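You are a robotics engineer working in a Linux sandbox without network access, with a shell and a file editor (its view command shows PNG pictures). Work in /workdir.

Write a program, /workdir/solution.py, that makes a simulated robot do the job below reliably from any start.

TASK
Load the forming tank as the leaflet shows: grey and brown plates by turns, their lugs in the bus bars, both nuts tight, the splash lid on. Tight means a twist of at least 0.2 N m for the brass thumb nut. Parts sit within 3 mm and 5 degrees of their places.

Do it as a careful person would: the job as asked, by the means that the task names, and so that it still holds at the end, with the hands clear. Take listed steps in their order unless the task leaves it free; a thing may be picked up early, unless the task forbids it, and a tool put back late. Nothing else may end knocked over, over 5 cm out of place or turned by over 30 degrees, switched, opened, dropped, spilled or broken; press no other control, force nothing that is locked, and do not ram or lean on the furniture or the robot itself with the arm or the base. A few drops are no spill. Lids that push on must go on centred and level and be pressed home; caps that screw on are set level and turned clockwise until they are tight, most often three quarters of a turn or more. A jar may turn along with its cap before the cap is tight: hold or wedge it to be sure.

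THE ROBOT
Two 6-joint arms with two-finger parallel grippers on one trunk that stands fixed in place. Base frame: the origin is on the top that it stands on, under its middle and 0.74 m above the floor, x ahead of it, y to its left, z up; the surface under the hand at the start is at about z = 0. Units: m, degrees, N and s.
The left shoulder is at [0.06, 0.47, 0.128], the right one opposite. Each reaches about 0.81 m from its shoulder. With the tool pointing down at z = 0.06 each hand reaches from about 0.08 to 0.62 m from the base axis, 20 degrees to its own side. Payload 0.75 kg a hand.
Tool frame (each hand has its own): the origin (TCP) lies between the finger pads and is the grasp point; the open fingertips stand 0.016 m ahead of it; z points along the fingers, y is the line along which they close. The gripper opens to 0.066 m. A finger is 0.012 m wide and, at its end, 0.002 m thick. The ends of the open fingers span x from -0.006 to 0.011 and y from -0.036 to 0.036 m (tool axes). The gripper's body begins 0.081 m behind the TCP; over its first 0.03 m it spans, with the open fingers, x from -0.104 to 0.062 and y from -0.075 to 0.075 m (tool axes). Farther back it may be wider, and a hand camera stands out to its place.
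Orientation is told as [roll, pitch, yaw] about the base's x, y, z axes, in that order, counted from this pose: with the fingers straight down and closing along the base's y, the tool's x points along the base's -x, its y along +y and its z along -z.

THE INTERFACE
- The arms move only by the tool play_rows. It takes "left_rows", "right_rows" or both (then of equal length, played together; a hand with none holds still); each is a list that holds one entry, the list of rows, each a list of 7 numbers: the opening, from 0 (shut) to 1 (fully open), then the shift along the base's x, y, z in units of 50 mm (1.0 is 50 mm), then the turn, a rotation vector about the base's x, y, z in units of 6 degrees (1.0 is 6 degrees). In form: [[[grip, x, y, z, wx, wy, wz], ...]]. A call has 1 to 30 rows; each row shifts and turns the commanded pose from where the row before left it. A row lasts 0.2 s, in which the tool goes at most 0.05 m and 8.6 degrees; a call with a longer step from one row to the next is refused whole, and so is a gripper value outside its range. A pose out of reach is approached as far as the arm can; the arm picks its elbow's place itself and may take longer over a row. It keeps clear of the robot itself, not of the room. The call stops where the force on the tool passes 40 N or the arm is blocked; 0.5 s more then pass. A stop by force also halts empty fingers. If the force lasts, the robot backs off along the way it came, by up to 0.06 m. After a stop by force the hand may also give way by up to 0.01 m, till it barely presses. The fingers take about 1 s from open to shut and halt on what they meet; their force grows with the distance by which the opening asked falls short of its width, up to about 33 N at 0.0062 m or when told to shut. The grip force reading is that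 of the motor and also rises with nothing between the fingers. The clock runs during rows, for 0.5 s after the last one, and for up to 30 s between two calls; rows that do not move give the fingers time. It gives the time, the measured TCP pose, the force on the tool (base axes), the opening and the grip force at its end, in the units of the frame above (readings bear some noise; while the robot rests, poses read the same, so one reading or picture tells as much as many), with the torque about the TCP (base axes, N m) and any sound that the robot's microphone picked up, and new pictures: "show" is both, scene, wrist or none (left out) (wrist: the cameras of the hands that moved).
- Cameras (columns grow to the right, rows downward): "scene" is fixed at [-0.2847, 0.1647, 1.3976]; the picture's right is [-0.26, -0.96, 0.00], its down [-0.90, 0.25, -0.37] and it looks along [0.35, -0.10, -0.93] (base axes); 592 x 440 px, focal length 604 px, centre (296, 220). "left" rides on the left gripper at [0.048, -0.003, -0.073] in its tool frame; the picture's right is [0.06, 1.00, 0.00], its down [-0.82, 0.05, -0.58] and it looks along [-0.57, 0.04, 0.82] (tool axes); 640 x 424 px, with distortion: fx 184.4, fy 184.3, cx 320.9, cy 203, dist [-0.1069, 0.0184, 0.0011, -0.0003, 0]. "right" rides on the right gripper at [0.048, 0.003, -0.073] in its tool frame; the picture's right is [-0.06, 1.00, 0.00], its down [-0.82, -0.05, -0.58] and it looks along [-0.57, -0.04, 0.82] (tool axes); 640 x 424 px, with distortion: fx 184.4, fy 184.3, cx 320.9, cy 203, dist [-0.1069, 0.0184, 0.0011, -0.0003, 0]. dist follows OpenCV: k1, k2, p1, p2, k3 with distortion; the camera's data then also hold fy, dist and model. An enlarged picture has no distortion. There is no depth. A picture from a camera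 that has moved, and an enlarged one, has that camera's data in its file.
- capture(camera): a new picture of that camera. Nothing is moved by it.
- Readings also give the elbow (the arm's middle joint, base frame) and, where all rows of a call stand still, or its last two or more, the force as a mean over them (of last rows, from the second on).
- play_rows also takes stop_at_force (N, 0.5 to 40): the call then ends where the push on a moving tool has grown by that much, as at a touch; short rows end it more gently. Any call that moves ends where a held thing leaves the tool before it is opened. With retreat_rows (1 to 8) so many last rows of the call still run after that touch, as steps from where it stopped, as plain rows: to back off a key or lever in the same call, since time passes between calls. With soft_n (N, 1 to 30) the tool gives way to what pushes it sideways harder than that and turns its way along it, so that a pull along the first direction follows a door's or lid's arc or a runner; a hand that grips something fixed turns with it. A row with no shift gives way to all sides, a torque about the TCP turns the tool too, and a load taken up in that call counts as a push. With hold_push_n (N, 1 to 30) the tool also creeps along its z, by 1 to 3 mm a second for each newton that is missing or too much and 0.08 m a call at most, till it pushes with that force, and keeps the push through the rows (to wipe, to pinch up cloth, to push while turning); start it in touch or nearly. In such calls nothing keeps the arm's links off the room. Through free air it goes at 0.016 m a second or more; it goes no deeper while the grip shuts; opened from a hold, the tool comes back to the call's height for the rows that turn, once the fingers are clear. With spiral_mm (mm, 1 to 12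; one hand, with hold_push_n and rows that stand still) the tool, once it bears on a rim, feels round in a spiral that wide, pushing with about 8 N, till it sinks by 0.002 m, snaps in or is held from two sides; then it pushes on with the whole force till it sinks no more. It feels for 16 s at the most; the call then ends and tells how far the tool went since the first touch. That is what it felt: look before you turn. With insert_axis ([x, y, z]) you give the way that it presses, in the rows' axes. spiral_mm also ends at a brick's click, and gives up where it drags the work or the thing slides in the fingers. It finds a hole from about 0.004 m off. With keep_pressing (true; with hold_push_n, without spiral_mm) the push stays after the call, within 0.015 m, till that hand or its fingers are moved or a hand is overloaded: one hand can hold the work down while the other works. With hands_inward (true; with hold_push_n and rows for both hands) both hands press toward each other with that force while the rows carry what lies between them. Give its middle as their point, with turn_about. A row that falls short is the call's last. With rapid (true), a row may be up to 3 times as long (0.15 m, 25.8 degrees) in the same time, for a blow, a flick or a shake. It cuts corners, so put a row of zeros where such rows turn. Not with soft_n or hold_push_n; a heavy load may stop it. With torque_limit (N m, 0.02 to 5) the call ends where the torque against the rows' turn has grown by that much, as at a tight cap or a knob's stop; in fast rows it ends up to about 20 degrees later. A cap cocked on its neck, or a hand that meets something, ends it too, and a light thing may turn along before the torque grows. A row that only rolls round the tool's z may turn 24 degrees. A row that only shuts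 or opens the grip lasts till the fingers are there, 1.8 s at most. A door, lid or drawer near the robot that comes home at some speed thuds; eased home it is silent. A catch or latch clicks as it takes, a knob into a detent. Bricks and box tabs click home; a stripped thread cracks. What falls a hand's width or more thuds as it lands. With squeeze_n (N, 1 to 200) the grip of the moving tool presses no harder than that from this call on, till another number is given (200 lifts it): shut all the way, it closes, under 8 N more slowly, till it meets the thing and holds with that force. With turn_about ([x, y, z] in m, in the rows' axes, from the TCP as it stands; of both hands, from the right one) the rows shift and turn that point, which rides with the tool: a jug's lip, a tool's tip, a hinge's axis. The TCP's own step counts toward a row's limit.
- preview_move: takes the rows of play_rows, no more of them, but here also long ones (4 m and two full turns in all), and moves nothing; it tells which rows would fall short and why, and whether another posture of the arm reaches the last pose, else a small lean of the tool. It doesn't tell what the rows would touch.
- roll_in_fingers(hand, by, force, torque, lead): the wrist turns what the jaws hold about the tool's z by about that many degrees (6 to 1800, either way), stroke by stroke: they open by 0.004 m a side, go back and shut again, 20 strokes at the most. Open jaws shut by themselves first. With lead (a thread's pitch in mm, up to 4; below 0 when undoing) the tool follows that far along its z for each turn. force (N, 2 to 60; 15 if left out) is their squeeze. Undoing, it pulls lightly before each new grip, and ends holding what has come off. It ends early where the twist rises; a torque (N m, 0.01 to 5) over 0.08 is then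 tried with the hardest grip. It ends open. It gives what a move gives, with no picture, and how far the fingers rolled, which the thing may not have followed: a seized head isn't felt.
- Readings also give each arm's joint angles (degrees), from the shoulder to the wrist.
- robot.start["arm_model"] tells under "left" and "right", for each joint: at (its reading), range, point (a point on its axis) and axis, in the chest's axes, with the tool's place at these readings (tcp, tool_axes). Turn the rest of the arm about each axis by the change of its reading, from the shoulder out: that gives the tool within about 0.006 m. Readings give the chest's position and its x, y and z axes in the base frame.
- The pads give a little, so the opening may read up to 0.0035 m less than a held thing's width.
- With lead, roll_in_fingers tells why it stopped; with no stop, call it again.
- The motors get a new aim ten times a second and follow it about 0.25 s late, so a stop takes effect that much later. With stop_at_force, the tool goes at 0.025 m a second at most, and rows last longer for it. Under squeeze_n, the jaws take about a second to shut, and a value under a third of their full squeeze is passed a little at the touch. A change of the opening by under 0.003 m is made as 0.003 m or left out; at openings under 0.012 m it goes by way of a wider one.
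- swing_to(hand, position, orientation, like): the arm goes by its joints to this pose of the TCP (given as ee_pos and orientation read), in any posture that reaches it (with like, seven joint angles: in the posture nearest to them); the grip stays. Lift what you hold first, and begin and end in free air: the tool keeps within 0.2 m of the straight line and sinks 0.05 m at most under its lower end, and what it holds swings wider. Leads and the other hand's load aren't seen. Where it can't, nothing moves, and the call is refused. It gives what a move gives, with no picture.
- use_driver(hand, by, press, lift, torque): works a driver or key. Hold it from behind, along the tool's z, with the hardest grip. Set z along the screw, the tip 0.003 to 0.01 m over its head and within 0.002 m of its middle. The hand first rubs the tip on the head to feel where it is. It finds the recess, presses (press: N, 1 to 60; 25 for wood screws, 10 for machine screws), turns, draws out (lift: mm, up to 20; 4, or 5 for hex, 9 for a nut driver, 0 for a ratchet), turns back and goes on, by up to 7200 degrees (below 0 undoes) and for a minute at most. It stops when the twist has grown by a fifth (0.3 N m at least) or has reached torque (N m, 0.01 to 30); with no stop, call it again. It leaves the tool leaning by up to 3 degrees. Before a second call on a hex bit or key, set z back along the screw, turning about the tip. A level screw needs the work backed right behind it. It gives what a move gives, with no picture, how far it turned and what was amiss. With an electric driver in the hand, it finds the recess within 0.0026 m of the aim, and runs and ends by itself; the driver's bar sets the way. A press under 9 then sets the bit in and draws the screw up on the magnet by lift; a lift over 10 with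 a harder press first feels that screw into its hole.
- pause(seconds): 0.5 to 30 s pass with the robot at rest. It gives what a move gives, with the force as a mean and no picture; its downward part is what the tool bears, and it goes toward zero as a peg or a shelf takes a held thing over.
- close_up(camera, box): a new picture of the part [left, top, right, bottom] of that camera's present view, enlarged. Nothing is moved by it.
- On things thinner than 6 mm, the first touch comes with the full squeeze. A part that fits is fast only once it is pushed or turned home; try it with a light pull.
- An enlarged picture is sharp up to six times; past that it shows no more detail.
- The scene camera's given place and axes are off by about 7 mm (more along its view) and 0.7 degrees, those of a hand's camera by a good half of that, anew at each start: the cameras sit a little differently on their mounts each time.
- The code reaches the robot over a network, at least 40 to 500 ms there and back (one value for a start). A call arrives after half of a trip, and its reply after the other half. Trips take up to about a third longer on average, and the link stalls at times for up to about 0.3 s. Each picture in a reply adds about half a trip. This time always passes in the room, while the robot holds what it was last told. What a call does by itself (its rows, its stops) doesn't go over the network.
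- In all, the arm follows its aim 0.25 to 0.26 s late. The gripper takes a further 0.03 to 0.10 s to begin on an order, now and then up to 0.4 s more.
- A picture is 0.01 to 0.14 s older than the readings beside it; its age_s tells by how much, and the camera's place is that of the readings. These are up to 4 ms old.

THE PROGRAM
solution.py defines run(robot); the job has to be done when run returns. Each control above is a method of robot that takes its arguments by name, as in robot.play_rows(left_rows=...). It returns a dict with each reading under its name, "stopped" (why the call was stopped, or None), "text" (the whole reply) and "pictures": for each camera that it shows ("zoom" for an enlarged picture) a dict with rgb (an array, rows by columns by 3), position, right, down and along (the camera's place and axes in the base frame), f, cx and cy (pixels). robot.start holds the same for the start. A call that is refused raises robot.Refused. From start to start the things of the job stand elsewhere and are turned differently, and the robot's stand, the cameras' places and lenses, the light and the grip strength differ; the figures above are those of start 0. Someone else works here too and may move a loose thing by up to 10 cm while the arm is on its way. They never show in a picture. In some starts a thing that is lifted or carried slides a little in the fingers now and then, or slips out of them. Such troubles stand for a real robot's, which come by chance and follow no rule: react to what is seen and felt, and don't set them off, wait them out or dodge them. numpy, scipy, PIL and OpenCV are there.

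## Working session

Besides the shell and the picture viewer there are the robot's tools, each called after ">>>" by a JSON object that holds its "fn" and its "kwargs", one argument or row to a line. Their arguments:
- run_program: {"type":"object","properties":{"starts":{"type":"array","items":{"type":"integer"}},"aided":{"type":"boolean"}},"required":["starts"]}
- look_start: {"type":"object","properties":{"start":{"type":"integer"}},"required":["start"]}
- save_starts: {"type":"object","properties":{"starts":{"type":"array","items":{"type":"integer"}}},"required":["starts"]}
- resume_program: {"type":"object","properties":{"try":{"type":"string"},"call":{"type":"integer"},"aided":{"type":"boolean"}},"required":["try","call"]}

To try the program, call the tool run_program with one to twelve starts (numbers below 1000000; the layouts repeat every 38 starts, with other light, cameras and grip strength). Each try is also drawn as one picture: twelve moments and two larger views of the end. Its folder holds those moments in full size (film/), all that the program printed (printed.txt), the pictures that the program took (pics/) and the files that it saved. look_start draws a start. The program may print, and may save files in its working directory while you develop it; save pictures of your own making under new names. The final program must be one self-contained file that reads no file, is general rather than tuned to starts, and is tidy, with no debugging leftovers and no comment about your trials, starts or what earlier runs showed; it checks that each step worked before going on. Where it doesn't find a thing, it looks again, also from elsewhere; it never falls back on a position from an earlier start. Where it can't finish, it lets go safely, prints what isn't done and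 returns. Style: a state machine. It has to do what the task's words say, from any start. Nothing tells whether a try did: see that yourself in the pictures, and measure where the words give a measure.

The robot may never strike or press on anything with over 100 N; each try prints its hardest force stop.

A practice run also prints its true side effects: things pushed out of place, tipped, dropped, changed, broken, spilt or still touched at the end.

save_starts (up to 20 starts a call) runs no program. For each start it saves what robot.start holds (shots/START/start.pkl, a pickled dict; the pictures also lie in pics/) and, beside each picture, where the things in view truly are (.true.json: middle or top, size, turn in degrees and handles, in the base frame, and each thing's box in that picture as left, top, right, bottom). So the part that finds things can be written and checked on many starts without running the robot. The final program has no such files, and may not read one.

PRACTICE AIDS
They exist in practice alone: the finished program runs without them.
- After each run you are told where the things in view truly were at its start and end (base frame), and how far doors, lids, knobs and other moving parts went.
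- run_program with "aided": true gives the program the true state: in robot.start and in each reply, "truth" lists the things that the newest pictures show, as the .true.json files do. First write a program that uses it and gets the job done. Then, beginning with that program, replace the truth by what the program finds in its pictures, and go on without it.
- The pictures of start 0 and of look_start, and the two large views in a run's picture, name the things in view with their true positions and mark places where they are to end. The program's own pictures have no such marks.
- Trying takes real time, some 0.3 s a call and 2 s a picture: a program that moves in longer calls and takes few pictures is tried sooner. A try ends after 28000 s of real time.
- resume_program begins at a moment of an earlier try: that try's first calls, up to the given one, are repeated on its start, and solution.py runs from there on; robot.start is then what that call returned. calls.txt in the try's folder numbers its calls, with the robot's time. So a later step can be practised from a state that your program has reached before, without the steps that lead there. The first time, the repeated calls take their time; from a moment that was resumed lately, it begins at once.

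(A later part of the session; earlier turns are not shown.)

```bash
cd /workdir && cat p2.py && cat dev.py
```

```text
# ---------------------------------------------------------------- the parts, the tank and the hand

SLOT_PITCH, RACK_PITCH = 16 * MM, 34 * MM
TANK_FLOOR, TANK_RIM, LUG_TOP, STUD_TOP, PEDESTAL_TOP = 8 * MM, 92 * MM, 112 * MM, 130 * MM, 103 * MM
RACK_FLOOR, RACK_RIM = 6 * MM, 34 * MM
BAR_TOP, BLOCK_TOP, LID_SEAT, NUT_TOP = 119 * MM, 99 * MM, 91 * MM, 134 * MM
ABOVE_ALL = 146 * MM
POST_X, POST_Y = 27 * MM, 91 * MM
RACKS = {'grey': (pose((-5 * MM, 260 * MM, 0)), 5), 'brown': (pose((-5 * MM, -250 * MM, 0)), 4)}


def tank_shape():
    solids = [box(-56.2, 56.2, -120, 120, 0, 6)]
    for s in (-1, 1):
        solids += [box(s * 39.8, s * 45, -76, 76, 6, 91), box(-45, 45, s * 76, s * 103.8, 6, 91),
                   box(-18, 18, s * 82.5, s * 104, 91, 99.2)]
        for y in range(-72, 73, 16):
            solids.append(np.vstack([box(s * 32, s * 39.8, y - 6.15, y + 6.15, 6, 87.1),
                                     box(s * 32, s * 39.8, y - 3.25, y + 3.25, 6, 92)]))
        for t in (-1, 1):
            solids.append(box(s * 27 - 8.9, s * 27 + 8.9, t * 78, t * 104, 91, 102))
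            solids.append(post(s * 27, t * 91, [(4, 102), (4, 129), (3, 130)] if s == t
                               else [(4, 102), (4, 115), (2, 120)]))
    return Shape(solids)


def rack_shape(slots):
    half = (slots - 1) * 17
    solids = [box(-45, 45, -half - 26, half + 26, 0, 3.6)]
    solids += [box(s * 38.8, s * 42.5, -half - 14, half + 14, 3.6, 34) for s in (-1, 1)]
    ys = [-half - 14, *(y + d for y in range(-half, half + 1, 34) for d in (-3, 3)), half + 14]
    return Shape(solids + [box(-38.8, 38.8, a, b, 3.6, 33.5) for a, b in zip(ys[::2], ys[1::2])])


def finger_edges(width):
    """The straight edges of both fingers that a hand's own camera sees, in the tool's frame."""
    lines = [((-.5, 0, 16), (7.5, 0, 16)), ((-2.2, .15, 14), (-23.5, 6.2, -45)), ((8.9, 2.5, 14), (13.6, 13.2, -10))]
    marks = [((np.array(line) + (0, width / MM / 2, 0)) * (1, s, 1), (1, 0, 0)) for line in lines for s in (-1, 1)]
    return Shape(marks=marks, spacing=1.2)


def hand_shape(width, camera=False, spacing=None):
    """Fingers, rail, wrist and the block behind it, in the tool's frame; the camera only where asked for."""
    finger = [np.vstack([box(-1.5, 8.5, 0, 2, 16, 16), box(-23.5, 20.5, 6, 29, -45, -45)]),
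              np.vstack([box(-23, 25, 5, 29, -41, -41), box(-25, 35, 6, 30, -85, -49)])]
    fingers = [(part + (0, width / MM / 2, 0)) * (1, s, 1) for part in finger for s in (-1, 1)]
    body = [box(-30, 25, -76, 76, -110, -80 if camera else -74), box(-32, 32, -32, 32, -200, -110), box(-104, -30, -24, 24, -145, -85)]
    return Shape(fingers + body + [box(25, 62, -12, 12, -92, -66)] * camera, spacing=spacing)


TANK = tank_shape()
FIXTURES = sum((rack_shape(slots).at(T) for T, slots in RACKS.values()), TANK)
LUG = Shape([box(21.3, 32.7, -1.5, 1.5, 80, 104)], spacing=1.5)
PLATE_BODY = Shape([box(-38, 38, -1.5, 1.5, 0, 80)], spacing=1.5)
PLATE = PLATE_BODY + LUG
BAR = Shape([box(-103, -80, -8, 8, 0, 16), box(-80, 80, -8, 8, 0, 16), box(80, 103, -8, 8, 0, 16)],
            [(line, (0, 0, 1)) for x in (-91, 91) for line in ring(x, 0, 16, 4.8)], spacing=2)
NUT = Shape([post(0, 0, [(12.8, 4), (12.8, 15)], 24), post(0, 0, [(8.5, 0), (8.5, 4)], 16)],
            [(line, (0, 0, 1)) for line in ring(0, 0, 15, 4.3)], spacing=1.5)
LID = Shape([box(-81, 81, -16.5, 16.5, 0, 4), box(-19.4, 19.4, -5.8, 5.8, 4, 39.7)], spacing=2)
HAND = hand_shape(40 * MM, camera=True, spacing=12)
LEAFLET = Shape([np.vstack([box(-210, 210, -96, 96, 0, 0), box(-210, 210, -52, -50, 265, 265)])])
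ROBOT = Shape([post(0, 0, [(46, 0), (46, 40), (35, 90)]), post(0, 0, [(30, 90), (30, 400)])]
              + [post(60, y, [(118, 0), (118, 15), (88, 80), (88, 170)]) for y in (-470, 470)], spacing=None)


# ---------------------------------------------------------------- colours

TINTS = {'blue': (115, 22, .2), 'red': (-8, 14, .6), 'green': (-126, 20, .36), 'brass': (-67, 12, .5),
         'grey': (-55, 10, .2), 'brown': (-39, 8, .42)}


def has_colour(tints, colour):
    hue, tolerance, least = TINTS[colour]
    red, blue = tints[..., 0], tints[..., 1]
    return (np.abs(wrap(np.degrees(np.arctan2(blue, red)) - hue)) < tolerance) & (np.hypot(red, blue) > least)


def table_tint(view):
    tints = view.tints()
    blueness = tints[..., 1] - tints[..., 0]
    return np.median(tints[(blueness > .08) & (blueness < .6) & (tints[..., 1] > .02) & (view.rgb[..., 1] > 70)], 0)


class Plan:
    """What a view shows of a level plane, seen from straight above."""
    CELL = 2 * MM

    def __init__(self, view, z, reach=.5):
        steps = np.arange(-reach, reach, self.CELL)
        x, y = np.meshgrid(view.T[0, 3] + steps, view.T[1, 3] + steps)
        self.points = np.stack([x, y, np.full_like(x, z)], -1)
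        self.uv = view.project(self.points).astype(np.float32)
        self.seen = view.shows(self.points, 1) & (self.sample(view.rgb).max(-1) > 45)
        self.tints = self.sample(view.tints()) - view.table

    def sample(self, image):
        return cv2.remap(image, self.uv, None, cv2.INTER_LINEAR)

    def mask(self, colour):
        return (has_colour(self.tints, colour) & self.seen).astype(np.uint8)

    def tank(self):
        """The tank's pose, as its four coloured pedestals tell it."""
        shares = {side: cv2.blur(self.mask(colour).astype(np.float32), (8, 11))
                  for side, colour in ((1, 'blue'), (-1, 'red'))}
        found = []
        for yaw in range(-30, 31, 2):
            total = 0
            for side, share in shares.items():
                for y, weight in ((-POST_Y, 1), (0, -2), (POST_Y, 1)):
                    dx, dy, _ = np.round(turn(yaw) @ (side * POST_X, y, 0) / self.CELL).astype(int)
                    total = total + weight * np.roll(share, (-dy, -dx), (0, 1))
            i = np.unravel_index(total.argmax(), total.shape)
            found.append((total[i], pose(self.points[i] * (1, 1, 0), turn(yaw))))
        return max(found, key=lambda f: f[0])[1]

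    def blobs(self, colour):
        """(pose, length, width, share of bare table round it) for each patch of a colour."""
        mask = cv2.morphologyEx(self.mask(colour), cv2.MORPH_CLOSE, np.ones((3, 3)))
        bare = np.linalg.norm(self.tints, axis=-1) < .1
        found = []
        for contour in cv2.findContours(mask, cv2.RETR_EXTERNAL, cv2.CHAIN_APPROX_SIMPLE)[0]:
            if cv2.contourArea(contour) < 25:
                continue
            centre, (a, b), yaw = cv2.minAreaRect(contour)
            around = np.zeros_like(mask)
            cv2.drawContours(around, [contour], 0, 1, 16)
            cv2.drawContours(around, [contour], 0, 0, 6)
            around = (around > 0) & (mask == 0) & self.seen
            T = pose((*(self.points[0, 0, :2] + np.array(centre) * self.CELL), 0), turn(yaw + 90 * (b > a)))
            found.append((T, max(a, b) * self.CELL, min(a, b) * self.CELL, bare[around].sum() / max(around.sum(), 1)))
        return found


# ---------------------------------------------------------------- the arms

DOWN = np.diag([-1.0, 1.0, -1.0])
UPPER_ARM, FOREARM, WRIST_TO_TCP = np.array([.0595, 0, .3]), .3, .2
FULL_OPENING = 66 * MM
PINCH = np.array([0, 0, 12]) * MM


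def hand_pose(p, yaw=0.0, pitch=0.0, roll=0.0):
    return pose(p, turn(yaw, pitch, roll) @ DOWN)


def forward(side, q):
    """The tool's pose in the base frame for six joint angles; side is 1 for the left arm, -1 for the right."""
    R = turn(-side * q[0], q[1])
    p = (.06, side * .47, .128) + R @ UPPER_ARM
    R = R @ turn(0, q[2])
    p = p + FOREARM * R[:, 2]
    R = R @ turn(-side * q[3], q[4]) @ turn(-side * q[5])
    return pose(p + WRIST_TO_TCP * R[:, 2], R)


def backward(side, T):
    """Joint angles for a pose; one that is too far away is met as nearly as a slightly bent elbow allows."""
    w = T[:3, 3] - WRIST_TO_TCP * T[:3, 2] - (.06, side * .47, .128)
    upper, crook = np.linalg.norm(UPPER_ARM), np.arctan2(UPPER_ARM[0], UPPER_ARM[2])
    bend = np.arccos(np.clip((w @ w - upper ** 2 - FOREARM ** 2) / (2 * upper * FOREARM), -1, .96))
    lean = np.arctan2(np.hypot(*w[:2]), w[2]) - np.arctan2(FOREARM * np.sin(bend), upper + FOREARM * np.cos(bend))
    waist, shoulder, elbow = np.degrees([np.arctan2(w[1], w[0]), lean - crook, bend + crook])
    M = turn(waist, shoulder + elbow).T @ T[:3, :3]
    wrist = np.degrees([np.arctan2(M[1, 2], M[0, 2]), np.arccos(np.clip(M[2, 2], -1, 1)), np.arctan2(M[2, 1], -M[2, 0])])
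    return np.array([-side * waist, shoulder, elbow, -side * wrist[0], wrist[1], -side * wrist[2]])


class Calibration:
    """A running estimate of the tank's place (x, y, yaw) and of each joint's reading error."""
    JOINT_DOUBT = [2, 2, 2, 3, 3, 3]

    def __init__(self):
        self.x = np.zeros(15)
        self.P = np.diag([500.0, 500, 10] + self.JOINT_DOUBT * 2) ** 2

    def forget(self, side):
        joints, none = self.JOINT_DOUBT, [0] * 6
        self.P = self.P + np.diag([5, 5, 1] + (joints + none if side > 0 else none + joints)) ** 2

    def station(self, x=None):
        x = self.x if x is None else x
        return pose((x[0] * MM, x[1] * MM, 0), turn(x[2]))

    def errors(self, side, x=None):
        return (self.x if x is None else x)[3:9] if side > 0 else (self.x if x is None else x)[9:]

    def tool(self, side, q, x=None):
        return inv(self.station(x)) @ forward(side, q + self.errors(side, x))

    def slopes(self, side, q):
        T = self.tool(side, q)
        return np.array([gap(self.tool(side, q, self.x + d), T) / UNIT for d in np.eye(15) * .01]).T / .01

    def doubt(self, side, q):
        H = self.slopes(side, q)
        return np.sqrt(np.diag(H @ self.P @ H.T))

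    def learn(self, side, q, tool, spread):
        before = self.x
        for _ in range(2):
            H = self.slopes(side, q)
            noise = np.diag(spread ** 2 + np.array([1.2] * 3 + [.35] * 3) ** 2)
            K = self.P @ H.T @ np.linalg.inv(H @ self.P @ H.T + noise)
            self.x = before + K @ (gap(tool, self.tool(side, q)) / UNIT + H @ (self.x - before))
        self.P = self.P - K @ H @ self.P + np.diag([0] * 3 + [.02] * 12) ** 2


class Arm:
    """One arm, moved by the true pose of its tool.

    Friction lets each joint trail its aim, so the aim is kept ahead of the wanted angle in the joint's way
    of travel (`lead`, from -1 to 1), on top of the steady sag.
    """
    LOWEST, HIGHEST = (-170, -100, 33, -170, 5, -168), (170, 67, 165, 170, 122, 168)
    MAST_DISTANCE = .09

    def __init__(self, robot, name, calibration):
        self.robot, self.name, self.calibration = robot, name, calibration
        self.side = 1 if name == 'left' else -1
        self.read(robot.start)
        self.opening = self.width
        self.fix, self.lead = np.zeros(6), np.zeros(6)
        self.aim = self.aim_for(self.q)
        self.wide = View(robot.start['pictures'][name])
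        self.mount = inv(forward(self.side, self.q)) @ self.wide.given
        self.table = None

    def read(self, reply):
        self.q = np.delete(reply[self.name + '_joint angles'], 2)
        self.width = reply[self.name + '_grip_width']
        self.force = np.array(reply[self.name + '_wrist_force'])
        self.torque = reply[self.name + '_moment'][2]

    @property
    def tool(self):
        return nudged(self.calibration.tool(self.side, self.q), self.fix)

    def found_at(self, tool, spread):
        self.calibration.learn(self.side, self.q, tool, spread)
        self.fix = gap(tool, self.calibration.tool(self.side, self.q))

    def joints(self, T):
        return backward(self.side, self.calibration.station() @ nudged(T, -self.fix)) - self.calibration.errors(self.side)

    def reaches(self, *poses):
        q = np.array([self.joints(T) for T in poses])
        shoulder = np.array([.06, self.side * .47])
        for T in poses:
            out = apply(self.calibration.station() @ T, (0, 0, -WRIST_TO_TCP))[:2] - shoulder
            if np.linalg.norm(shoulder + out * np.clip(-shoulder @ out / (out @ out), 0, 1)) < self.MAST_DISTANCE:
                return False
        return bool(((q > self.LOWEST) & (q < self.HIGHEST)).all())

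    def aim_for(self, q):
        upper, fore = np.sin(np.radians([q[1] + 11, q[1] + q[2]]))
        sag = np.array([0, -.9 * upper - .7 * fore, -.6 * fore, 0, 0, 0])
        friction = np.array([.07, .1 + .4 * (upper + fore), .45, .12, .2, .15])
        return forward(self.side, q + sag + self.lead * friction)

    def way(self, poses, step):
        """Joint angles row by row along straight lines through the poses, resting a row at each."""
        def spell(T):
            q, (yaw, pitch, roll) = self.joints(T), angles(T[:3, :3] @ DOWN)
            unwound = self.side * (q[5] - q[0])
            return np.r_[T[:3, 3], unwound + wrap(yaw - unwound), pitch, roll]

        corners, rows = [spell(T) for T in (self.tool, *poses)], []
        for a, b in zip(corners, corners[1:]):
            n = int(np.ceil(max(np.linalg.norm((b - a)[:3]) / step, np.linalg.norm((b - a)[3:]) / 7.5, 1)))
            rows += [self.joints(hand_pose(c[:3], *c[3:])) for c in np.linspace(a, b, n + 1)[1:]]
            rows.append(rows[-1])
        return rows

    def play(self, rows, **options):
        for first in range(0, len(rows), 30):
            reply = self.robot.play_rows(**{self.name + '_rows': [rows[first:first + 30]]}, **options)
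            self.read(reply)
            if reply['stopped']:
                self.aim, self.lead = forward(self.side, self.q), np.zeros(6)
                break
            if 'out of reach' in reply['text']:
                self.aim = self.aim_for(self.q)
        return reply

    def row(self, step=np.zeros(6)):
        return [min(self.opening / FULL_OPENING, 1.0), *map(float, np.r_[step[:3] / .05, step[3:] / 6])]

    def go(self, *poses, step=.04, touching=False, **options):
        """Move through the poses; False if the move was stopped."""
        rows, last = [], self.q
        for q in self.way(poses, step):
            self.lead = np.clip(self.lead + (q - last) / .1, -1, 1)
            aim = self.aim_for(np.minimum(q, (175, 69, 175, 175, 124, 175)))
            change = gap(aim, self.aim)
            n = int(max(np.linalg.norm(change[:3]) / .049, np.linalg.norm(change[3:]) / 8.5)) + 1
            rows += [self.row(change / n)] * n
            self.aim, last = aim, q
        if self.play(rows, **options)['stopped']:
            return False
        if not touching:
            lag = gap(self.aim_for(self.q), self.aim)
            self.aim = nudged(self.aim, lag * (.6 if np.linalg.norm(lag[:3]) < 8 * MM else 1))
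        return True

    def settle(self, T, within=(1.5, 1.5, 3), point=(0, 0, 0), tilt=1.0, tries=4):
        """Nudge the tool until a point on it is within so many mm of where pose T puts it."""
        for attempt in range(tries + 1):
            miss = apply(self.tool, point) - apply(T, point)
            if (abs(miss) < np.array(within) * MM).all() and abs(gap(self.tool, T)[3:]).max() < tilt:
                return True
            if attempt < tries:
                self.go(T, step=.01)
        return False

    def roll(self, angle, rate=22.0, **options):
        """Turn the wrist alone about the tool's z, so many degrees a row; False if that was stopped."""
        n = int(np.ceil(abs(angle) / rate))
        step = np.r_[0, 0, 0, self.aim[:3, 2] * angle / n]
        self.aim = nudged(self.aim, step * n)
        return not self.play([self.row(step)] * n, **options)['stopped']

    def grip(self, opening, **options):
        self.opening = opening
        self.play([self.row()] * 2, **options)

    def view(self, points=None):
        """A new picture from the hand's camera: all of it, or enlarged to the part that holds the points."""
        self.wide.T = self.tool @ self.mount
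        if points is None:
            view = View(self.robot.capture(camera=self.name)['pictures'][self.name])
        else:
            C = apply(inv(self.wide.T), points)
            C[:, 2] = np.maximum(C[:, 2], np.hypot(C[:, 0], C[:, 1]) / 2)
            uv = self.wide.project(apply(self.wide.T, C)).clip(0, self.wide.size)
            half = self.wide.size * np.clip((np.ptp(uv, axis=0) / self.wide.size).max() / 2, .09, .5)
            middle = ((uv.min(0) + uv.max(0)) / 2).clip(half, self.wide.size - half)
            frame = [int(v) for v in (*(middle - half), *(middle + half))]
            view = View(self.robot.close_up(camera=self.name, box=frame)['pictures']['zoom'])
        view.T, view.table = self.wide.T, self.table
        return view
"""dev wrapper: logs calls, draws fits, replays"""
import pickle,os,sys,time,traceback,numpy as np,cv2,builtins
np.set_printoptions(precision=2,suppress=True,linewidth=200)
def draw(view,items):
    im=((view.rgb/255.)**.75*255).astype('uint8').copy()
    for (T,P,D),col in items:
        uv,n=view.trace(T,P,D)
        for p in uv[np.isfinite(uv).all(1)&(abs(uv)<5000).all(1)]: cv2.circle(im,tuple(np.round(p*16).astype(int)),9,col,-1,cv2.LINE_AA,4)
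    return im
class Rec:
    def __init__(s,r,log=None):
        s.r=r;s.n=0;s.replay=log;s.t0=time.time();s.busy=0
        if log is None: s.start=r.start;s.Refused=r.Refused;s.f=open('log.pkl','wb');pickle.dump(s.pack(dict(r.start)),s.f)
        else: s.f=open(log,'rb');s.start=s.unpack(pickle.load(s.f));s.Refused=type('Refused',(Exception,),{})
        s.last=s.start;s.truth=s.start.get('truth')
    def pack(s,r):
        r=dict(r);r['pictures']={k:{**v,'rgb':cv2.imencode('.png',v['rgb'],[cv2.IMWRITE_PNG_COMPRESSION,1])[1]} for k,v in (r.get('pictures') or {}).items()};return r
    def unpack(s,r):
        for v in r['pictures'].values(): v['rgb']=cv2.imdecode(v['rgb'],1)
        return r
    def __getattr__(s,name):
        if name.startswith('_'): raise AttributeError(name)
        def call(**k):
            s.n+=1;t=time.time()
            if s.replay:
                nm,_,r,_=pickle.load(s.f);r=s.unpack(r)
                if nm!=name: raise SystemExit(f'replay diverged at {s.n}: {nm} vs {name}')
            else:
                r=getattr(s.r,name)(**k);pickle.dump((name,k,s.pack(r),s.extra() if 'extra' in s.__dict__ else None),s.f);s.f.flush()
            s.busy+=time.time()-t
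            if r.get('truth'): s.truth=r['truth']
            if r.get('t') is not None: s.last=r
            if r.get('stopped'): (s.pr if 'torque grew' in r['stopped'] else print)('  STOPPED',s.n,name,r['stopped'][:150])
            if 'sound' in r.get('text','') or name not in('play_rows','capture','close_up'): print('  TEXT',name,[l for l in r['text'].split('\n') if not l.startswith(('left_','right_','chest','t:','truth'))])
            return r
        return call
def wrap(G,body=None,out='.'):
    def run(robot,log=None):
        R=Rec(robot,log);os.makedirs(out+'/fits',exist_ok=True);Fit=G['Fit'];init=Fit.__init__;U=np.array([1e3]*3+[1]*3)
        lf=open(out+'/log.txt','w')
        def pr(*a,**k):
            builtins.print('[%d %.0fs]'%(R.n,R.last['t']),*a,flush=True,file=lf)
            if str(a[0]).startswith(('Trouble','SLID','MOVED','Not','Done','The')): builtins.print('[%d %.0fs]'%(R.n,R.last['t']),*a,flush=True)
        G['print']=builtins.print if body and not G.get('QUIET') and 0 else pr;R.pr=pr
        fl=open(out+'/fits.txt','w')
        vi=G['View'].__init__
        def vinit(s,p): vi(s,p);s.n=R.n;s.items=[]
        G['View'].__init__=vinit
        def finit(s,views,shape,A,sigma,*a,**k):
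            t=time.time();init(s,views,shape,A,sigma,*a,**k);who=sys._getframe(1).f_code.co_name+'<'+sys._getframe(2).f_code.co_name
            builtins.print(R.n,who,[v.n for v in views],np.round(s.scores,2),[len(o[1]) for o in s.outlines],'x',s.x*U,'sig',np.array(sigma,float),'left',s.spread,'%.1fs'%(time.time()-t),file=fl,flush=True)
            for v,P,D in s.outlines:
                v.items.append(((s.T,P,D,v.T),[(255,0,255),(0,255,0),(255,255,0),(0,255,255)][min(len(v.items),1+len(v.items)%3) if len(v.items) else 0]))
                T0=v.T;its=[((T0@G['inv'](Tv)@T,P,D),c) for (T,P,D,Tv),c in v.items]
                cv2.imwrite(out+'/fits/%04d.jpg'%v.n,draw(v,its)[...,::-1],[cv2.IMWRITE_JPEG_QUALITY,92])
        Fit.__init__=finit
        if G.get('CK'):
            import cloud;job=cloud.load(G,G['CK']);job.robot=R
            for a in job.arms: a.robot=R
        else: job=G['Job'](R)
        G['JOB']=job
        R.extra=lambda:{a.name:(a.aim.copy(),a.lead.copy(),None,a.q.copy(),a.tool,sys._getframe(3).f_code.co_name,sys._getframe(4).f_code.co_name) for a in job.arms}
        def save(name):
            for a in job.arms: a.robot=None
            job.robot=None
            import cloud;cloud.dump(job,G,out+'/ck/%04d_%s.pkl'%(R.n,name))
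            job.robot=R
            for a in job.arms: a.robot=R
        os.makedirs(out+'/ck',exist_ok=True)
        def hook(name):
            f=getattr(G['Job'],name)
            def g(s,*a,**k): save(name);return f(s,*a,**k)
            g.__name__=name;setattr(G['Job'],name,g)
        for n in ('choose','tighten','insert','recover','count_plates','find_plate'):
            if hasattr(G['Job'],n): hook(n)
        try:
            (body or G['Job'].run)(job)
        except Exception: traceback.print_exc(file=sys.stdout)
        builtins.print('real %.0f s, in calls %.0f s, cpu %.0f s, calls %d, cal'%(time.time()-R.t0,R.busy,time.process_time(),R.n),job.calibration.x)
    return run
if __name__=='__main__':
    d=sys.argv[1];G={'__name__':'sol'};exec(compile(open('main.py').read(),'main.py','exec'),G)
    os.makedirs('rp',exist_ok=True);wrap(G,None,'rp')(None,f'runs/{d}/log.pkl')
```

```bash
cd /workdir && grep -n "" runs/023_start43/log.txt | awk -F'[][ ]' '$2>=395 && $2<=430' | cut -c1-220 | head -60; cat tl.py | head -30; cat ml.py
```

```text
149:[397 780s] stroke True 0.0237 0.06 -142.2
150:[405 801s] stroke True 0.0007 0.0 -141.2
151:[409 806s] nut [0.79 0.89] [-0.2  0.  -0.5 -0.2  0.1 -0. ]
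152:[415 824s] stroke True 0.0 0.03 -140.1
153:[423 839s]   STOPPED 423 play_rows stopped in row 3 (left hand): the torque grew by the amount asked; the commanded pose is now the measured one
154:[423 839s] stroke False 0.0242 -0.03 108.5
155:[427 842s] nut [0.83 0.89] [ 0.   0.2 -0.6 -0.   0.3  0. ]
import sys,numpy as np
from ml import load
L=load(sys.argv[1]);a,b=int(sys.argv[2]),int(sys.argv[3]);key=sys.argv[4] if len(sys.argv)>4 else None
for i,(name,k,r,ex) in enumerate(L[1:],1):
    if a<=i<=b:
        h='left' if 'left_rows' in k or k.get('camera')=='left' else 'right'
        print(i,name[:5],h[0],len(k.get(h+'_rows',[[]])[0]),ex[h][5:],'t',r.get('t'),r.get(h+'_ee_pos'),r.get(h+'_orientation'),'F',r.get(h+'_wrist_force'),'w',r.get(h+'_grip_width'),r.get(h+'_grip_force'),[l for l in r['text'].split('\n') if 'sound' in l or 'heard' in l or 'reach' in l],[(t['centre'],t['yaw'],t.get('tilt')) for t in r.get('truth') or [] if key and key in t['name'] and abs(t['centre'][2]-.059)>.002] if name!='play_rows' else '')
import sys,pickle;from main import *
np.set_printoptions(precision=2,suppress=True,linewidth=220)
def load(run):
    f=open(f'runs/{run}/log.pkl','rb');L=[pickle.load(f)]
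    while 1:
        try:L.append(pickle.load(f))
        except EOFError:return L
if __name__=='__main__':
  L=load(sys.argv[1]);a,b=int(sys.argv[2]),int(sys.argv[3])
  for i,(name,k,r,ex) in enumerate(L[1:],1):
    if a<=i<=b and name=='play_rows':
        h='left' if 'left_rows' in k else 'right';s=1 if h=='left' else -1;aim,lead,bias,q0,tool,*who=ex[h];q=np.delete(r[h+'_joint angles'],2)
        f=lambda v:' '.join('%6.2f'%x for x in v)
        print('%3d'%i,h[0],'%2d'%len(k[h+'_rows'][0]),'%-9s'%who[1][:9],'q',' '.join('%6.1f'%x for x in q),'|lag',f(backward(s,aim)-q),'|lead',' '.join('%4.1f'%x for x in lead),'|',r[h+'_ee_pos'],[l for l in r['text'].split('\n') if not l.startswith(('left_','right_','chest','t:','truth'))] if len(sys.argv)>4 else '')
```

```bash
cd /workdir && grep -n "blocked\|STOPPED" runs/023_start43/log.txt | cut -c1-250; grep -l blocked runs/02[0-5]*/log.txt; ls runs/023_start43; grep -n "blocked" runs/023_start43/printed.txt | head
```

```text
153:[423 839s]   STOPPED 423 play_rows stopped in row 3 (left hand): the torque grew by the amount asked; the commanded pose is now the measured one
190:[530 1066s]   STOPPED 530 play_rows stopped in row 3 (right hand): the torque grew by the amount asked; the commanded pose is now the measured one
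calls.txt
ck
film
film.png
fits
fits.txt
log.pkl
log.txt
pics
printed.txt
solution.py
2:  STOPPED 412 play_rows stopped in row 5 (left hand): the arm was blocked (hand on something outside); the commanded pose is now the measured one
```

```bash
cd /workdir && python3 tl.py 023_start43 388 440 | cut -c1-220; python3 ml.py 023_start43 398 420 | cut -c1-200; grep -n "blocked" runs/02[0-5]*/printed.txt | cut -c1-200
```

```text
388 play_ l 2 ('go', 'settle') t 758.3 [0.3391, 0.0757, 0.1385] [0.5, -2.2, 82.5] F [6.7, -7.8, 0.9] w 0.0357 0.1 [] 
389 play_ l 2 ('grip', 'tighten') t 760.4 [0.3392, 0.0757, 0.1381] [0.3, -2.2, 82.6] F [5.9, -7.9, 0.8] w 0.0246 7.7 [] 
390 play_ l 13 ('roll', 'tighten') t 764.0 [0.3391, 0.076, 0.1378] [-1.8, -0.6, 163.1] F [4.9, -5.6, -0.7] w 0.0237 8.6 [] 
391 play_ l 2 ('grip', 'tighten') t 765.6 [0.339, 0.076, 0.1379] [-1.8, -0.6, 162.7] F [4.9, -7.1, -0.7] w 0.0357 0.1 [] 
392 play_ l 13 ('roll', 'tighten') t 769.2 [0.3375, 0.077, 0.139] [0.3, -2.0, 84.4] F [1.9, -1.6, -1.4] w 0.0357 0.1 [] 
393 play_ l 2 ('go', 'settle') t 770.6 [0.3383, 0.0759, 0.1406] [0.2, -1.8, 82.9] F [-4.7, 6.4, -0.8] w 0.0357 0.1 [] 
394 play_ l 2 ('go', 'settle') t 772.0 [0.3392, 0.0751, 0.1404] [0.0, -1.7, 82.7] F [-2.2, 3.2, 1.1] w 0.0357 0.0 [] 
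395 play_ l 2 ('go', 'settle') t 773.4 [0.3388, 0.0754, 0.1388] [0.2, -1.9, 82.4] F [-0.5, 1.3, 0.6] w 0.0357 0.0 [] 
396 play_ l 2 ('grip', 'tighten') t 776.0 [0.3393, 0.0764, 0.1359] [0.5, -2.4, 82.2] F [-2.1, 2.4, 0.0] w 0.0246 8.0 [] 
397 play_ l 13 ('roll', 'tighten') t 779.5 [0.3383, 0.0765, 0.1346] [-1.3, -0.9, 162.9] F [-1.8, 2.7, 1.0] w 0.0237 8.5 [] 
398 play_ l 2 ('grip', 'tighten') t 781.0 [0.3379, 0.0763, 0.1346] [-1.5, -1.1, 162.6] F [0.2, -1.0, 0.8] w 0.0357 0.1 [] 
399 play_ l 13 ('roll', 'tighten') t 784.7 [0.318, 0.0605, 0.134] [0.9, -1.4, 79.6] F [-4.7, -4.7, -4.2] w 0.0361 1.0 [] 
400 play_ l 4 ('go', 'settle') t 786.4 [0.3181, 0.0609, 0.1356] [1.0, -1.6, 78.9] F [-3.1, -7.4, -7.5] w 0.0357 0.0 [] 
401 play_ l 4 ('go', 'settle') t 788.2 [0.3185, 0.0607, 0.1361] [0.8, -1.3, 79.1] F [-3.1, -17.9, -8.4] w 0.0357 0.0 [] 
402 play_ l 4 ('go', 'settle') t 790.0 [0.3483, 0.0893, 0.1364] [1.2, -3.5, 85.4] F [-9.5, -1.9, -4.0] w 0.0377 6.1 [] 
403 play_ l 3 ('go', 'settle') t 791.5 [0.3479, 0.087, 0.1364] [0.6, -2.9, 83.1] F [-5.1, -0.8, 1.2] w 0.0382 6.3 [] 
404 play_ l 2 ('grip', 'tighten') t 797.8 [0.3416, 0.0837, 0.1364] [0.7, -2.6, 83.0] F [-9.1, 1.3, 1.0] w 0.0274 7.7 [] 
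405 play_ l 13 ('roll', 'tighten') t 801.2 [0.368, 0.0937, 0.1455] [-3.8, 0.0, 166.8] F [0.4, -0.6, -1.4] w 0.0007 0.1 [] 
406 play_ l 2 ('grip', 'tighten') t 803.0 [0.3683, 0.0938, 0.1442] [-3.8, 0.0, 166.4] F [4.2, -4.3, 2.5] w 0.0359 0.1 [] 
407 play_ l 13 ('roll', 'tighten') t 806.5 [0.3674, 0.097, 0.1387] [-1.2, -2.4, 87.3] F [0.2, 1.2, -2.2] w 0.0361 0.8 [] 
408 close l 0 ('look', 'survey') t None None None F None w None None [] []
409 close r 0 ('look', 'survey') t None None None F None w None None [] []
410 play_ l 5 ('go', 'settle') t 810.9 [0.3705, 0.0909, 0.1436] [-2.1, -1.3, 87.1] F [-1.6, 8.9, -1.4] w 0.0352 0.1 [] 
411 play_ l 5 ('go', 'settle') t 812.9 [0.3678, 0.0931, 0.1431] [-1.4, -2.1, 86.1] F [12.2, 4.7, 8.2] w 0.0334 0.0 [] 
412 play_ l 5 ('go', 'settle') t 815.0 [0.3609, 0.0954, 0.1427] [0.3, -3.3, 83.2] F [0.1, -0.8, 2.3] w 0.0361 0.1 [] 
413 play_ l 4 ('go', 'settle') t 816.7 [0.3615, 0.0957, 0.1425] [-0.4, -2.8, 83.9] F [4.4, 9.0, -0.2] w 0.0361 0.9 [] 
414 play_ l 2 ('grip', 'tighten') t 819.8 [0.3546, 0.087, 0.1428] [-0.8, -1.7, 84.8] F [6.9, -1.3, 0.7] w 0.0 16.3 [] 
415 play_ l 13 ('roll', 'tighten') t 823.7 [0.3424, 0.0747, 0.1479] [-3.2, 2.2, 163.6] F [3.3, -5.9, 3.5] w 0.0 16.5 [] 
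416 play_ l 2 ('grip', 'tighten') t 825.4 [0.3421, 0.0747, 0.1481] [-2.8, 2.1, 162.9] F [3.1, -3.5, 1.3] w 0.0361 0.0 [] 
417 play_ l 13 ('roll', 'tighten') t 828.9 [0.3422, 0.0748, 0.14] [-0.2, -1.2, 83.8] F [5.9, -7.1, 0.0] w 0.0361 0.0 [] 
418 play_ l 2 ('go', 'settle') t 830.2 [0.3184, 0.0577, 0.1394] [0.6, -0.3, 81.2] F [-4.2, 6.3, -1.5] w 0.0361 0.1 [] 
419 play_ l 4 ('go', 'settle') t 832.0 [0.3412, 0.0738, 0.1394] [0.0, -1.3, 82.3] F [-1.2, 1.9, 0.3] w 0.0361 0.2 [] 
420 play_ l 2 ('go', 'settle') t 833.3 [0.3409, 0.0759, 0.1369] [0.2, -1.9, 82.4] F [1.5, -0.8, 2.6] w 0.0361 0.2 [] 
421 play_ l 2 ('go', 'settle') t 834.7 [0.3398, 0.0753, 0.1369] [0.3, -1.8, 82.4] F [1.1, -3.0, 0.3] w 0.0361 0.0 [] 
422 play_ l 2 ('grip', 'tighten') t 836.9 [0.3392, 0.0754, 0.1369] [0.5, -1.8, 82.5] F [2.3, -3.5, 2.4] w 0.0248 7.6 [] 
423 play_ l 13 ('roll', 'tighten') t 838.6 [0.3394, 0.0758, 0.137] [1.3, -1.5, 53.3] F [2.2, -3.0, 2.6] w 0.0242 6.7 [] 
424 play_ l 2 ('grip', 'tighten') t 840.2 [0.3395, 0.0759, 0.137] [1.3, -1.5, 53.3] F [-0.8, 0.8, -0.6] w 0.0357 0.0 [] 
425 play_ l 2 ('roll', 'tighten') t 841.5 [0.3396, 0.0776, 0.137] [0.2, -2.6, 85.0] F [-4.7, 5.2, -1.9] w 0.0357 0.0 [] 
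426 close l 0 ('look', 'survey') t None None None F None w None None [] []
427 close r 0 ('look', 'survey') t None None None F None w None None [] []
428 play_ l 2 ('go', 'settle') t 844.9 [0.3396, 0.0766, 0.1447] [-0.4, -1.8, 82.9] F [1.6, -1.6, -1.6] w 0.0357 0.0 [] 
429 play_ l 2 ('go', 'settle') t 846.4 [0.3391, 0.0749, 0.1436] [-0.4, -1.5, 82.7] F [-1.6, 2.7, 1.1] w 0.0357 0.1 [] 
430 play_ l 2 ('go', 'settle') t 847.7 [0.3384, 0.0752, 0.1401] [0.0, -1.9, 82.4] F [-0.1, -0.2, 1.0] w 0.0357 0.0 [] 
431 play_ l 2 ('go', 'settle') t 849.1 [0.3385, 0.0752, 0.1396] [0.0, -1.9, 82.4] F [0.1, -1.3, 2.9] w 0.0357 0.1 [] 
432 play_ l 2 ('grip', 'tighten') t 851.0 [0.3392, 0.0751, 0.1393] [0.0, -1.8, 82.4] F [-1.8, 2.0, 4.5] w 0.0248 26.9 [] 
433 play_ l 1 ('roll', 'tighten') t 852.3 [0.3392, 0.0751, 0.1393] [0.1, -1.8, 81.3] F [0.4, -0.4, 4.5] w 0.0248 26.6 [] 
434 play_ l 1 ('roll', 'tighten') t 853.5 [0.3391, 0.0751, 0.1392] [0.3, -1.7, 78.4] F [0.1, -0.3, 3.9] w 0.0251 27.4 [] 
435 play_ l 1 ('roll', 'tighten') t 854.7 [0.339, 0.0747, 0.139] [0.3, -1.7, 75.1] F [0.9, -3.2, 7.9] w 0.0251 27.1 [] 
436 play_ l 1 ('roll', 'tighten') t 855.8 [0.3384, 0.0745, 0.1392] [0.4, -1.6, 71.0] F [-1.3, 0.7, 3.5] w 0.0246 27.3 [] 
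437 play_ l 1 ('roll', 'tighten') t 856.9 [0.3382, 0.0743, 0.1391] [0.4, -1.6, 68.8] F [2.2, -4.2, 7.5] w 0.0244 27.0 [] 
438 play_ l 1 ('roll', 'tighten') t 858.1 [0.3381, 0.0745, 0.1391] [0.7, -1.5, 64.8] F [-0.1, -1.3, 5.3] w 0.0239 27.0 [] 
439 play_ l 1 ('roll', 'tighten') t 859.3 [0.3379, 0.074, 0.1391] [0.6, -1.6, 62.1] F [1.5, -3.6, 7.3] w 0.0237 27.2 [] 
440 play_ l 1 ('roll', 'tighten') t 860.5 [0.3375, 0.0736, 0.1391] [0.7, -1.4, 58.9] F [-0.7, -1.7, 3.4] w 0.0232 27.2 [] 
398 l  2 tighten   q   55.0   27.2   69.2   -0.6   85.4 -142.3 |lag   0.28  -0.51  -1.44  -0.52   0.77  -0.19 |lead  1.0  1.0 -0.2 -0.1  1.0 -1.0 | [0.3379, 0.0763, 0.1346] 
399 l 13 tighten   q   57.9   27.5   68.8   -0.3   85.3  137.5 |lag  -2.62  -0.81  -1.04  -0.82   0.87   2.31 |lead  1.0  1.0 -0.2 -0.1  1.0 -1.0 | [0.318, 0.0605, 0.134] 
400 l  4 settle    q   57.9   27.6   68.4   -0.3   85.9  136.8 |lag  -2.75  -2.38  -0.81  -0.94   0.19   1.10 |lead -1.0 -1.0 -1.0 -1.0  1.0  1.0 | [0.3181, 0.0609, 0.1356] 
401 l  4 settle    q   57.8   27.4   68.6   -0.3   85.5  136.9 |lag  -2.65  -2.18  -0.11  -0.94   0.57   1.00 |lead -1.0 -1.0  1.0 -1.0  0.9  1.0 | [0.3185, 0.0607, 0.1361] 
402 l  4 settle    q   53.5   27.4   68.6   -1.4   87.4  138.9 |lag   1.65  -2.18  -0.29   0.16  -1.31  -1.00 |lead -1.0 -1.0  0.6 -1.0  1.0  1.0 | [0.3483, 0.0893, 0.1364] 
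403 l  3 settle    q   53.7   27.1   69.1   -1.5   86.3  136.9 |lag   1.59  -1.88  -0.62   0.50  -0.61   0.70 |lead  1.0 -1.0  1.0  1.0 -1.0 -1.0 | [0.3479, 0.087, 0.1364] 
404 l  2 tighten   q   54.4   26.7   69.6   -1.2   86.0  137.5 |lag  -0.63  -1.60  -0.66  -0.18   0.10  -0.75 |lead  1.0 -1.0  1.0  1.0 -1.0 -1.0 | [0.3416, 0.0837, 0.1364] 
405 l 13 tighten   q   51.9   28.4   65.2   -3.0   88.8 -141.2 |lag   1.87  -3.30   3.74   1.62  -2.70  -2.05 |lead  1.0 -1.0  1.0  1.0 -1.0 -1.0 | [0.368, 0.0937, 0.1455] 
406 l  2 tighten   q   51.9   28.4   65.5   -3.0   88.4 -141.6 |lag   1.87  -3.30   3.44   1.62  -2.30  -1.65 |lead  1.0 -1.0  1.0  1.0 -1.0 -1.0 | [0.3683, 0.0938, 0.1442] 
407 l 13 tighten   q   51.5   26.8   69.1   -2.4   85.1  139.0 |lag   2.27  -1.70  -0.16   1.02   1.00  -0.65 |lead  1.0 -1.0  1.0  1.0 -1.0 -1.0 | [0.3674, 0.097, 0.1387] 
410 l  5 settle    q   51.7   27.1   67.7   -2.4   84.7  138.9 |lag   3.44  -0.28  -0.36   1.57   1.52  -1.61 |lead  1.0  1.0 -1.0  1.0  1.0 -1.0 | [0.3705, 0.0909, 0.1436] 
411 l  5 settle    q   51.7   27.1   67.7   -2.4   85.8  137.9 |lag   3.44  -0.28   0.54   1.57   0.42  -0.61 |lead  1.0  1.0  1.0  1.0  1.0 -1.0 | [0.3678, 0.0931, 0.1431] 
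412 l  5 settle    q   52.1   27.3   67.6   -2.1   87.7  135.4 |lag   3.04  -0.48   0.64   1.27  -1.48   1.89 |lead  1.0  1.0  1.0  1.0  1.0 -1.0 | [0.3609, 0.0954, 0.1427] 
413 l  4 settle    q   52.1   26.6   68.7   -2.2   86.4  136.1 |lag   3.04  -0.34  -0.46   1.37  -0.58   1.49 |lead  1.0  0.3  1.0  1.0 -1.0  1.0 | [0.3615, 0.0957, 0.1425] 
414 l  2 tighten   q   53.2   26.5   68.9   -1.7   85.4  138.1 |lag  -1.03  -0.96  -0.35  -0.38   0.80  -1.85 |lead  1.0  0.3  1.0  1.0 -1.0  1.0 | [0.3546, 0.087, 0.1428] 
415 l 13 tighten   q   56.1   26.6   67.7   -3.9   86.0 -140.1 |lag  -3.93  -1.06   0.85   1.82   0.20  -3.65 |lead  1.0  0.3  1.0  1.0 -1.0  1.0 | [0.3424, 0.0747, 0.1479] 
416 l  2 tighten   q   55.9   26.4   68.0   -3.6   85.7 -140.9 |lag  -3.73  -0.86   0.55   1.52   0.50  -2.85 |lead  1.0  0.3  1.0  1.0 -1.0  1.0 | [0.3421, 0.0747, 0.1481] 
417 l 13 tighten   q   54.9   27.1   68.3   -0.9   85.4  138.7 |lag  -2.73  -1.56   0.25  -1.18   0.80  -1.55 |lead  1.0  0.3  1.0  1.0 -1.0  1.0 | [0.3422, 0.0748, 0.14] 
418 l  2 settle    q   57.8   27.2   68.3    0.3   85.2  139.0 |lag  -2.66  -0.36   0.09  -1.19   0.84  -1.71 |lead  1.0  1.0  1.0  0.5  1.0 -1.0 | [0.3184, 0.0577, 0.1394] 
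419 l  4 settle    q   55.0   27.3   68.2   -0.8   85.5  137.3 |lag   0.00  -0.46   0.19  -0.27   0.54  -0.01 |lead -1.0  1.0  1.0 -1.0  1.0 -1.0 | [0.3412, 0.0738, 0.1394] 
420 l  2 settle    q   55.0   27.4   68.5   -1.2   85.7  137.4 |lag   0.06  -0.56  -0.11   0.13   0.34   0.10 |lead -0.3  1.0  1.0 -1.0  1.0  0.4 | [0.3409, 0.0759, 0.1369] 
runs/023_start43/printed.txt:2:  STOPPED 412 play_rows stopped in row 5 (left hand): the arm was blocked (hand on something outside); the commanded pose is now the measured one
runs/023_start48/printed.txt:3:  STOPPED 312 play_rows stopped in row 4 (right hand): the arm was blocked; the commanded pose is now the measured one
```

```bash
cd /workdir && awk -F'[][ ]' '$2>=548 && $2<=600' runs/023_start56/log.txt | cut -c1-200; awk '$1>=556 && $1<=572' runs/023_start56/fits.txt | cut -c1-260; echo; awk -F'[][ ]' '$2>=15 && $2<=60' runs/023_start48/log.txt | cut -c1-200; awk '$1>=36 && $1<=40' runs/023_start48/fits.txt | cut -c1-260
```

```text
[548 876s] MOVE left green lid -> splash lid 2.5 [-90.   0.   0.] 0 32
[552 884s] confirm 0.83 1.0 0 [ 3.6  2.  -1.   0.4  0.1  0.2]
[553 884s] confirm 0.84 1.0 0 [-0.1  0.2 -0.   0.2 -0.   0.2]
[560 894s] grip 0.011 [ 2.  -1.7  4.2 -0.5 -0.4  0.6]
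[565 901s] Trouble: the green lid is not seen in the hand
[568 904s] miss [28.8  9.2  5.3 -0.  -0.6  5.8]
[577 913s] miss [-0.6 -0.5  0.9  0.3  0.2 -0.2]
[578 916s] lower 123 [-2.2 -0.2 -2.8  0.2  0.2 -0.3] [  5.5 -11.1   1.5]
[580 916s] entered [ -1.7   0.2 -14.5   0.2   0.3  -0.3] -14.2
[582 916s] miss [-1.7  0.4 15.7  0.1  0.3 -0.3]
[586 922s] miss [-0.6  0.7 -2.2  0.8 -0.1 -0.4]
[587 924s] lower 88 [-1.  -0.6  3.6 -0.4 -0.3 -0.2] [ 3.3 -7.8  6.5]
[589 924s] entered [-0.8 -0.7 -6.5 -0.7  0.1 -0.4] -5.5
[594 931s] CHECK [0.87 0.76] [-0.8 -0.7  0.7 -0.1 -0.  -0.3]
[596 938s] The tank is loaded.
564 look<watch [564] [0.67] [301] x [-1.08  1.2  -0.    0.08  0.27  0.24] sig [1.6  1.42 2.13 0.41 0.4  0.41] left [0.52 0.38 0.53 0.17 0.32 0.16] 0.4s
565 look<watch [565] [0.74] [880] x [ 0.45  1.39 -1.25 -0.09  0.97  0.01] sig [1.51 1.49 2.08 0.42 0.41 0.42] left [0.25 0.13 0.44 0.07 0.09 0.03] 0.4s
565 measure<watch [564, 565] [0.36 0.24] [110, 135] x [-1.4  -0.42  0.95 -0.32 -0.12 -0.92] sig [3.  1.  2.5 0.7 2.  0.7] left [0.21 0.12 0.3  0.26 0.23 0.14] 0.2s
565 measure<watch [564, 565] [0.36 0.23] [107, 139] x [-1.22 -0.44  1.33  0.04 -0.12 -1.04] sig [10.5   1.    5.83  0.7   7.    0.7 ] left [0.2  0.12 0.32 0.27 0.22 0.14] 0.2s
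565 measure<watch [564, 565] [0.36 0.23] [106, 135] x [-1.17 -0.46  1.6  -0.09 -0.31 -1.02] sig [30.    1.   16.67  0.7  12.    0.7 ] left [0.21 0.12 0.31 0.26 0.24 0.14] 0.2s
567 look<watch [567] [0.76] [299] x [ 0.89  0.08  0.71 -0.02 -0.24  0.25] sig [1.58 1.45 2.13 0.41 0.4  0.41] left [0.56 0.39 0.58 0.18 0.32 0.15] 0.4s
568 look<watch [568] [0.73] [931] x [ 0.06 -0.08 -0.33 -0.08  0.14 -0.01] sig [1.5  1.48 2.07 0.42 0.41 0.42] left [0.2  0.14 0.37 0.05 0.07 0.03] 0.4s
568 measure<watch [567, 568] [0.64 0.67] [104, 165] x [-1.72  0.23  1.05 -0.02  0.25  0.32] sig [3.  1.  2.5 0.7 2.  0.7] left [0.17 0.12 0.23 0.25 0.16 0.12] 0.2s
568 measure<watch [567, 568] [0.63 0.68] [104, 166] x [-1.73  0.23  1.08 -0.03  0.24  0.29] sig [10.5   1.    5.83  0.7   7.    0.7 ] left [0.17 0.12 0.23 0.25 0.16 0.11] 0.2s

[17 37s] brown -0.88
[17 37s] brown 1.01
[17 37s] brown -0.91
[17 37s] brown 1.25
[17 37s] count 0.76 0.91
[17 37s] count 0.79 0.93
[17 37s] count 0.83 0.98
[17 37s] count 0.74 1.0
[17 37s] MOVE left grey plate -> grey plate in slot 9 6.1 [0. 0. 0.] 0 14
[23 53s] grip 0.002 [-0.4 -0.2 -1.   0.2  0.1 -0.1]
[27 59s] miss [-1.7 -0.2  2.3  0.3  0.3 -0.3]
[30 62s] miss [-0.7 -0.8  0.7  0.1  0.3 -0.3]
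[31 66s] lower 81 [ 1.1  0.2 -1.9  0.  -0.2 -0.1] [  4.3 -13.    1.2]
[33 66s] entered [  1.    0.9 -12.2   0.1  -0.1   0.1] -12.1
[34 71s] lower 19 [-0.2  0.1 -0.5 -0.4 -0.1  0.1] [ 1.3 -4.9  2.2]
[39 76s] CHECK [0.81 0.57] [ 0.1 -1.1  0.1 -0.5  0.3 -0.2]
[39 76s] lug -0.11 0.97
[39 76s] Trouble: the grey plate is not seen at its place
[49 92s]   landing 0.71 1.0 [ -0. -65.   8.] [-0.  0. -0.]
[49 92s] grey 1.29
[49 92s] MOVE left grey plate -> grey plate in slot 7 0.0 [0. 0. 0.] 0 14
[56 116s] grip 0.0018 [-1.1 -0.5 -1.7  0.4  0.1 -0.3]
[60 121s] miss [-3.2  1.6  4.1  1.1  0.5  0. ]
38 look<survey [38] [0.68] [931] x [ 0.45  0.63  0.67 -0.23  0.06  0.17] sig [1.73 1.5  2.23 0.44 0.44 0.44] left [0.12 0.12 0.13 0.06 0.08 0.03] 1.9s
39 look<survey [39] [0.6] [662] x [ 0.81  0.78  2.35 -0.7   0.29  0.08] sig [1.56 1.55 2.11 0.45 0.47 0.45] left [0.26 0.3  0.45 0.07 0.09 0.05] 1.5s
39 measure<check [38, 39] [0.81 0.57] [89, 67] x [ 0.12 -1.08  0.11 -0.54  0.31 -0.2 ] sig [1. 1. 4. 1. 2. 1.] left [0.68 0.27 0.21 0.22 0.41 0.32] 0.6s
39 lug_evidence<check [38] [0.88] [78] x [ 0.26 -1.15  0.01 -0.57  0.19 -0.2 ] sig [0.7 1.5 0.5 1.5 0.5 0.7] left [0.56 0.28 0.5  0.25 0.39 0.32] 0.2s
39 lug_evidence<check [38] [0.56] [30] x [ 0.01 -0.14  0.    0.03  0.   -0.01] sig [0.4 0.8 0.4 0.3 0.2 0.2] left [0.38 0.46 0.39 0.25 0.2  0.2 ] 0.1s
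39 lug_evidence<check [38] [0.65] [26] x [ 0.02 -0.16 -0.01  0.04  0.01 -0.01] sig [0.4 0.8 0.4 0.3 0.2 0.2] left [0.36 0.46 0.4  0.25 0.19 0.2 ] 0.1s
39 lug_evidence<check [39] [0.51] [30] x [ 0.   -0.1  -0.03 -0.21 -0.11  0.13] sig [0.7 1.5 0.5 1.5 0.5 0.7] left [0.7  1.25 0.48 0.94 0.47 0.66] 0.2s
39 lug_evidence<check [39] [0.68] [45] x [-0.27 -0.35 -0.19  0.09 -0.09 -0.01] sig [0.4 0.8 0.4 0.3 0.2 0.2] left [0.27 0.62 0.33 0.27 0.16 0.2 ] 0.1s
39 lug_evidence<check [39] [0.7] [19] x [ 0.17  0.11 -0.03 -0.03  0.07  0.  ] sig [0.4 0.8 0.4 0.3 0.2 0.2] left [0.28 0.73 0.37 0.29 0.16 0.2 ] 0.0s
39 lug_evidence<check [38] [0.88] [78] x [ 0.26 -1.15  0.01 -0.57  0.19 -0.2 ] sig [0.7 1.5 0.5 1.5 0.5 0.7] left [0.56 0.28 0.5  0.25 0.39 0.32] 0.2s
39 lug_evidence<check [38] [0.56] [30] x [ 0.01 -0.14  0.    0.03  0.   -0.01] sig [0.4 0.8 0.4 0.3 0.2 0.2] left [0.38 0.46 0.39 0.25 0.2  0.2 ] 0.1s
39 lug_evidence<check [38] [0.65] [26] x [ 0.02 -0.16 -0.01  0.04  0.01 -0.01] sig [0.4 0.8 0.4 0.3 0.2 0.2] left [0.36 0.46 0.4  0.25 0.19 0.2 ] 0.1s
39 lug_evidence<check [39] [0.51] [30] x [ 0.   -0.1  -0.03 -0.21 -0.11  0.13] sig [0.7 1.5 0.5 1.5 0.5 0.7] left [0.7  1.25 0.48 0.94 0.47 0.66] 0.1s
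39 lug_evidence<check [39] [0.68] [45] x [-0.27 -0.35 -0.19  0.09 -0.09 -0.01] sig [0.4 0.8 0.4 0.3 0.2 0.2] left [0.27 0.62 0.33 0.27 0.16 0.2 ] 0.1s
39 lug_evidence<check [39] [0.7] [19] x [ 0.17  0.11 -0.03 -0.03  0.07  0.  ] sig [0.4 0.8 0.4 0.3 0.2 0.2] left [0.28 0.73 0.37 0.29 0.16 0.2 ] 0.0s
```

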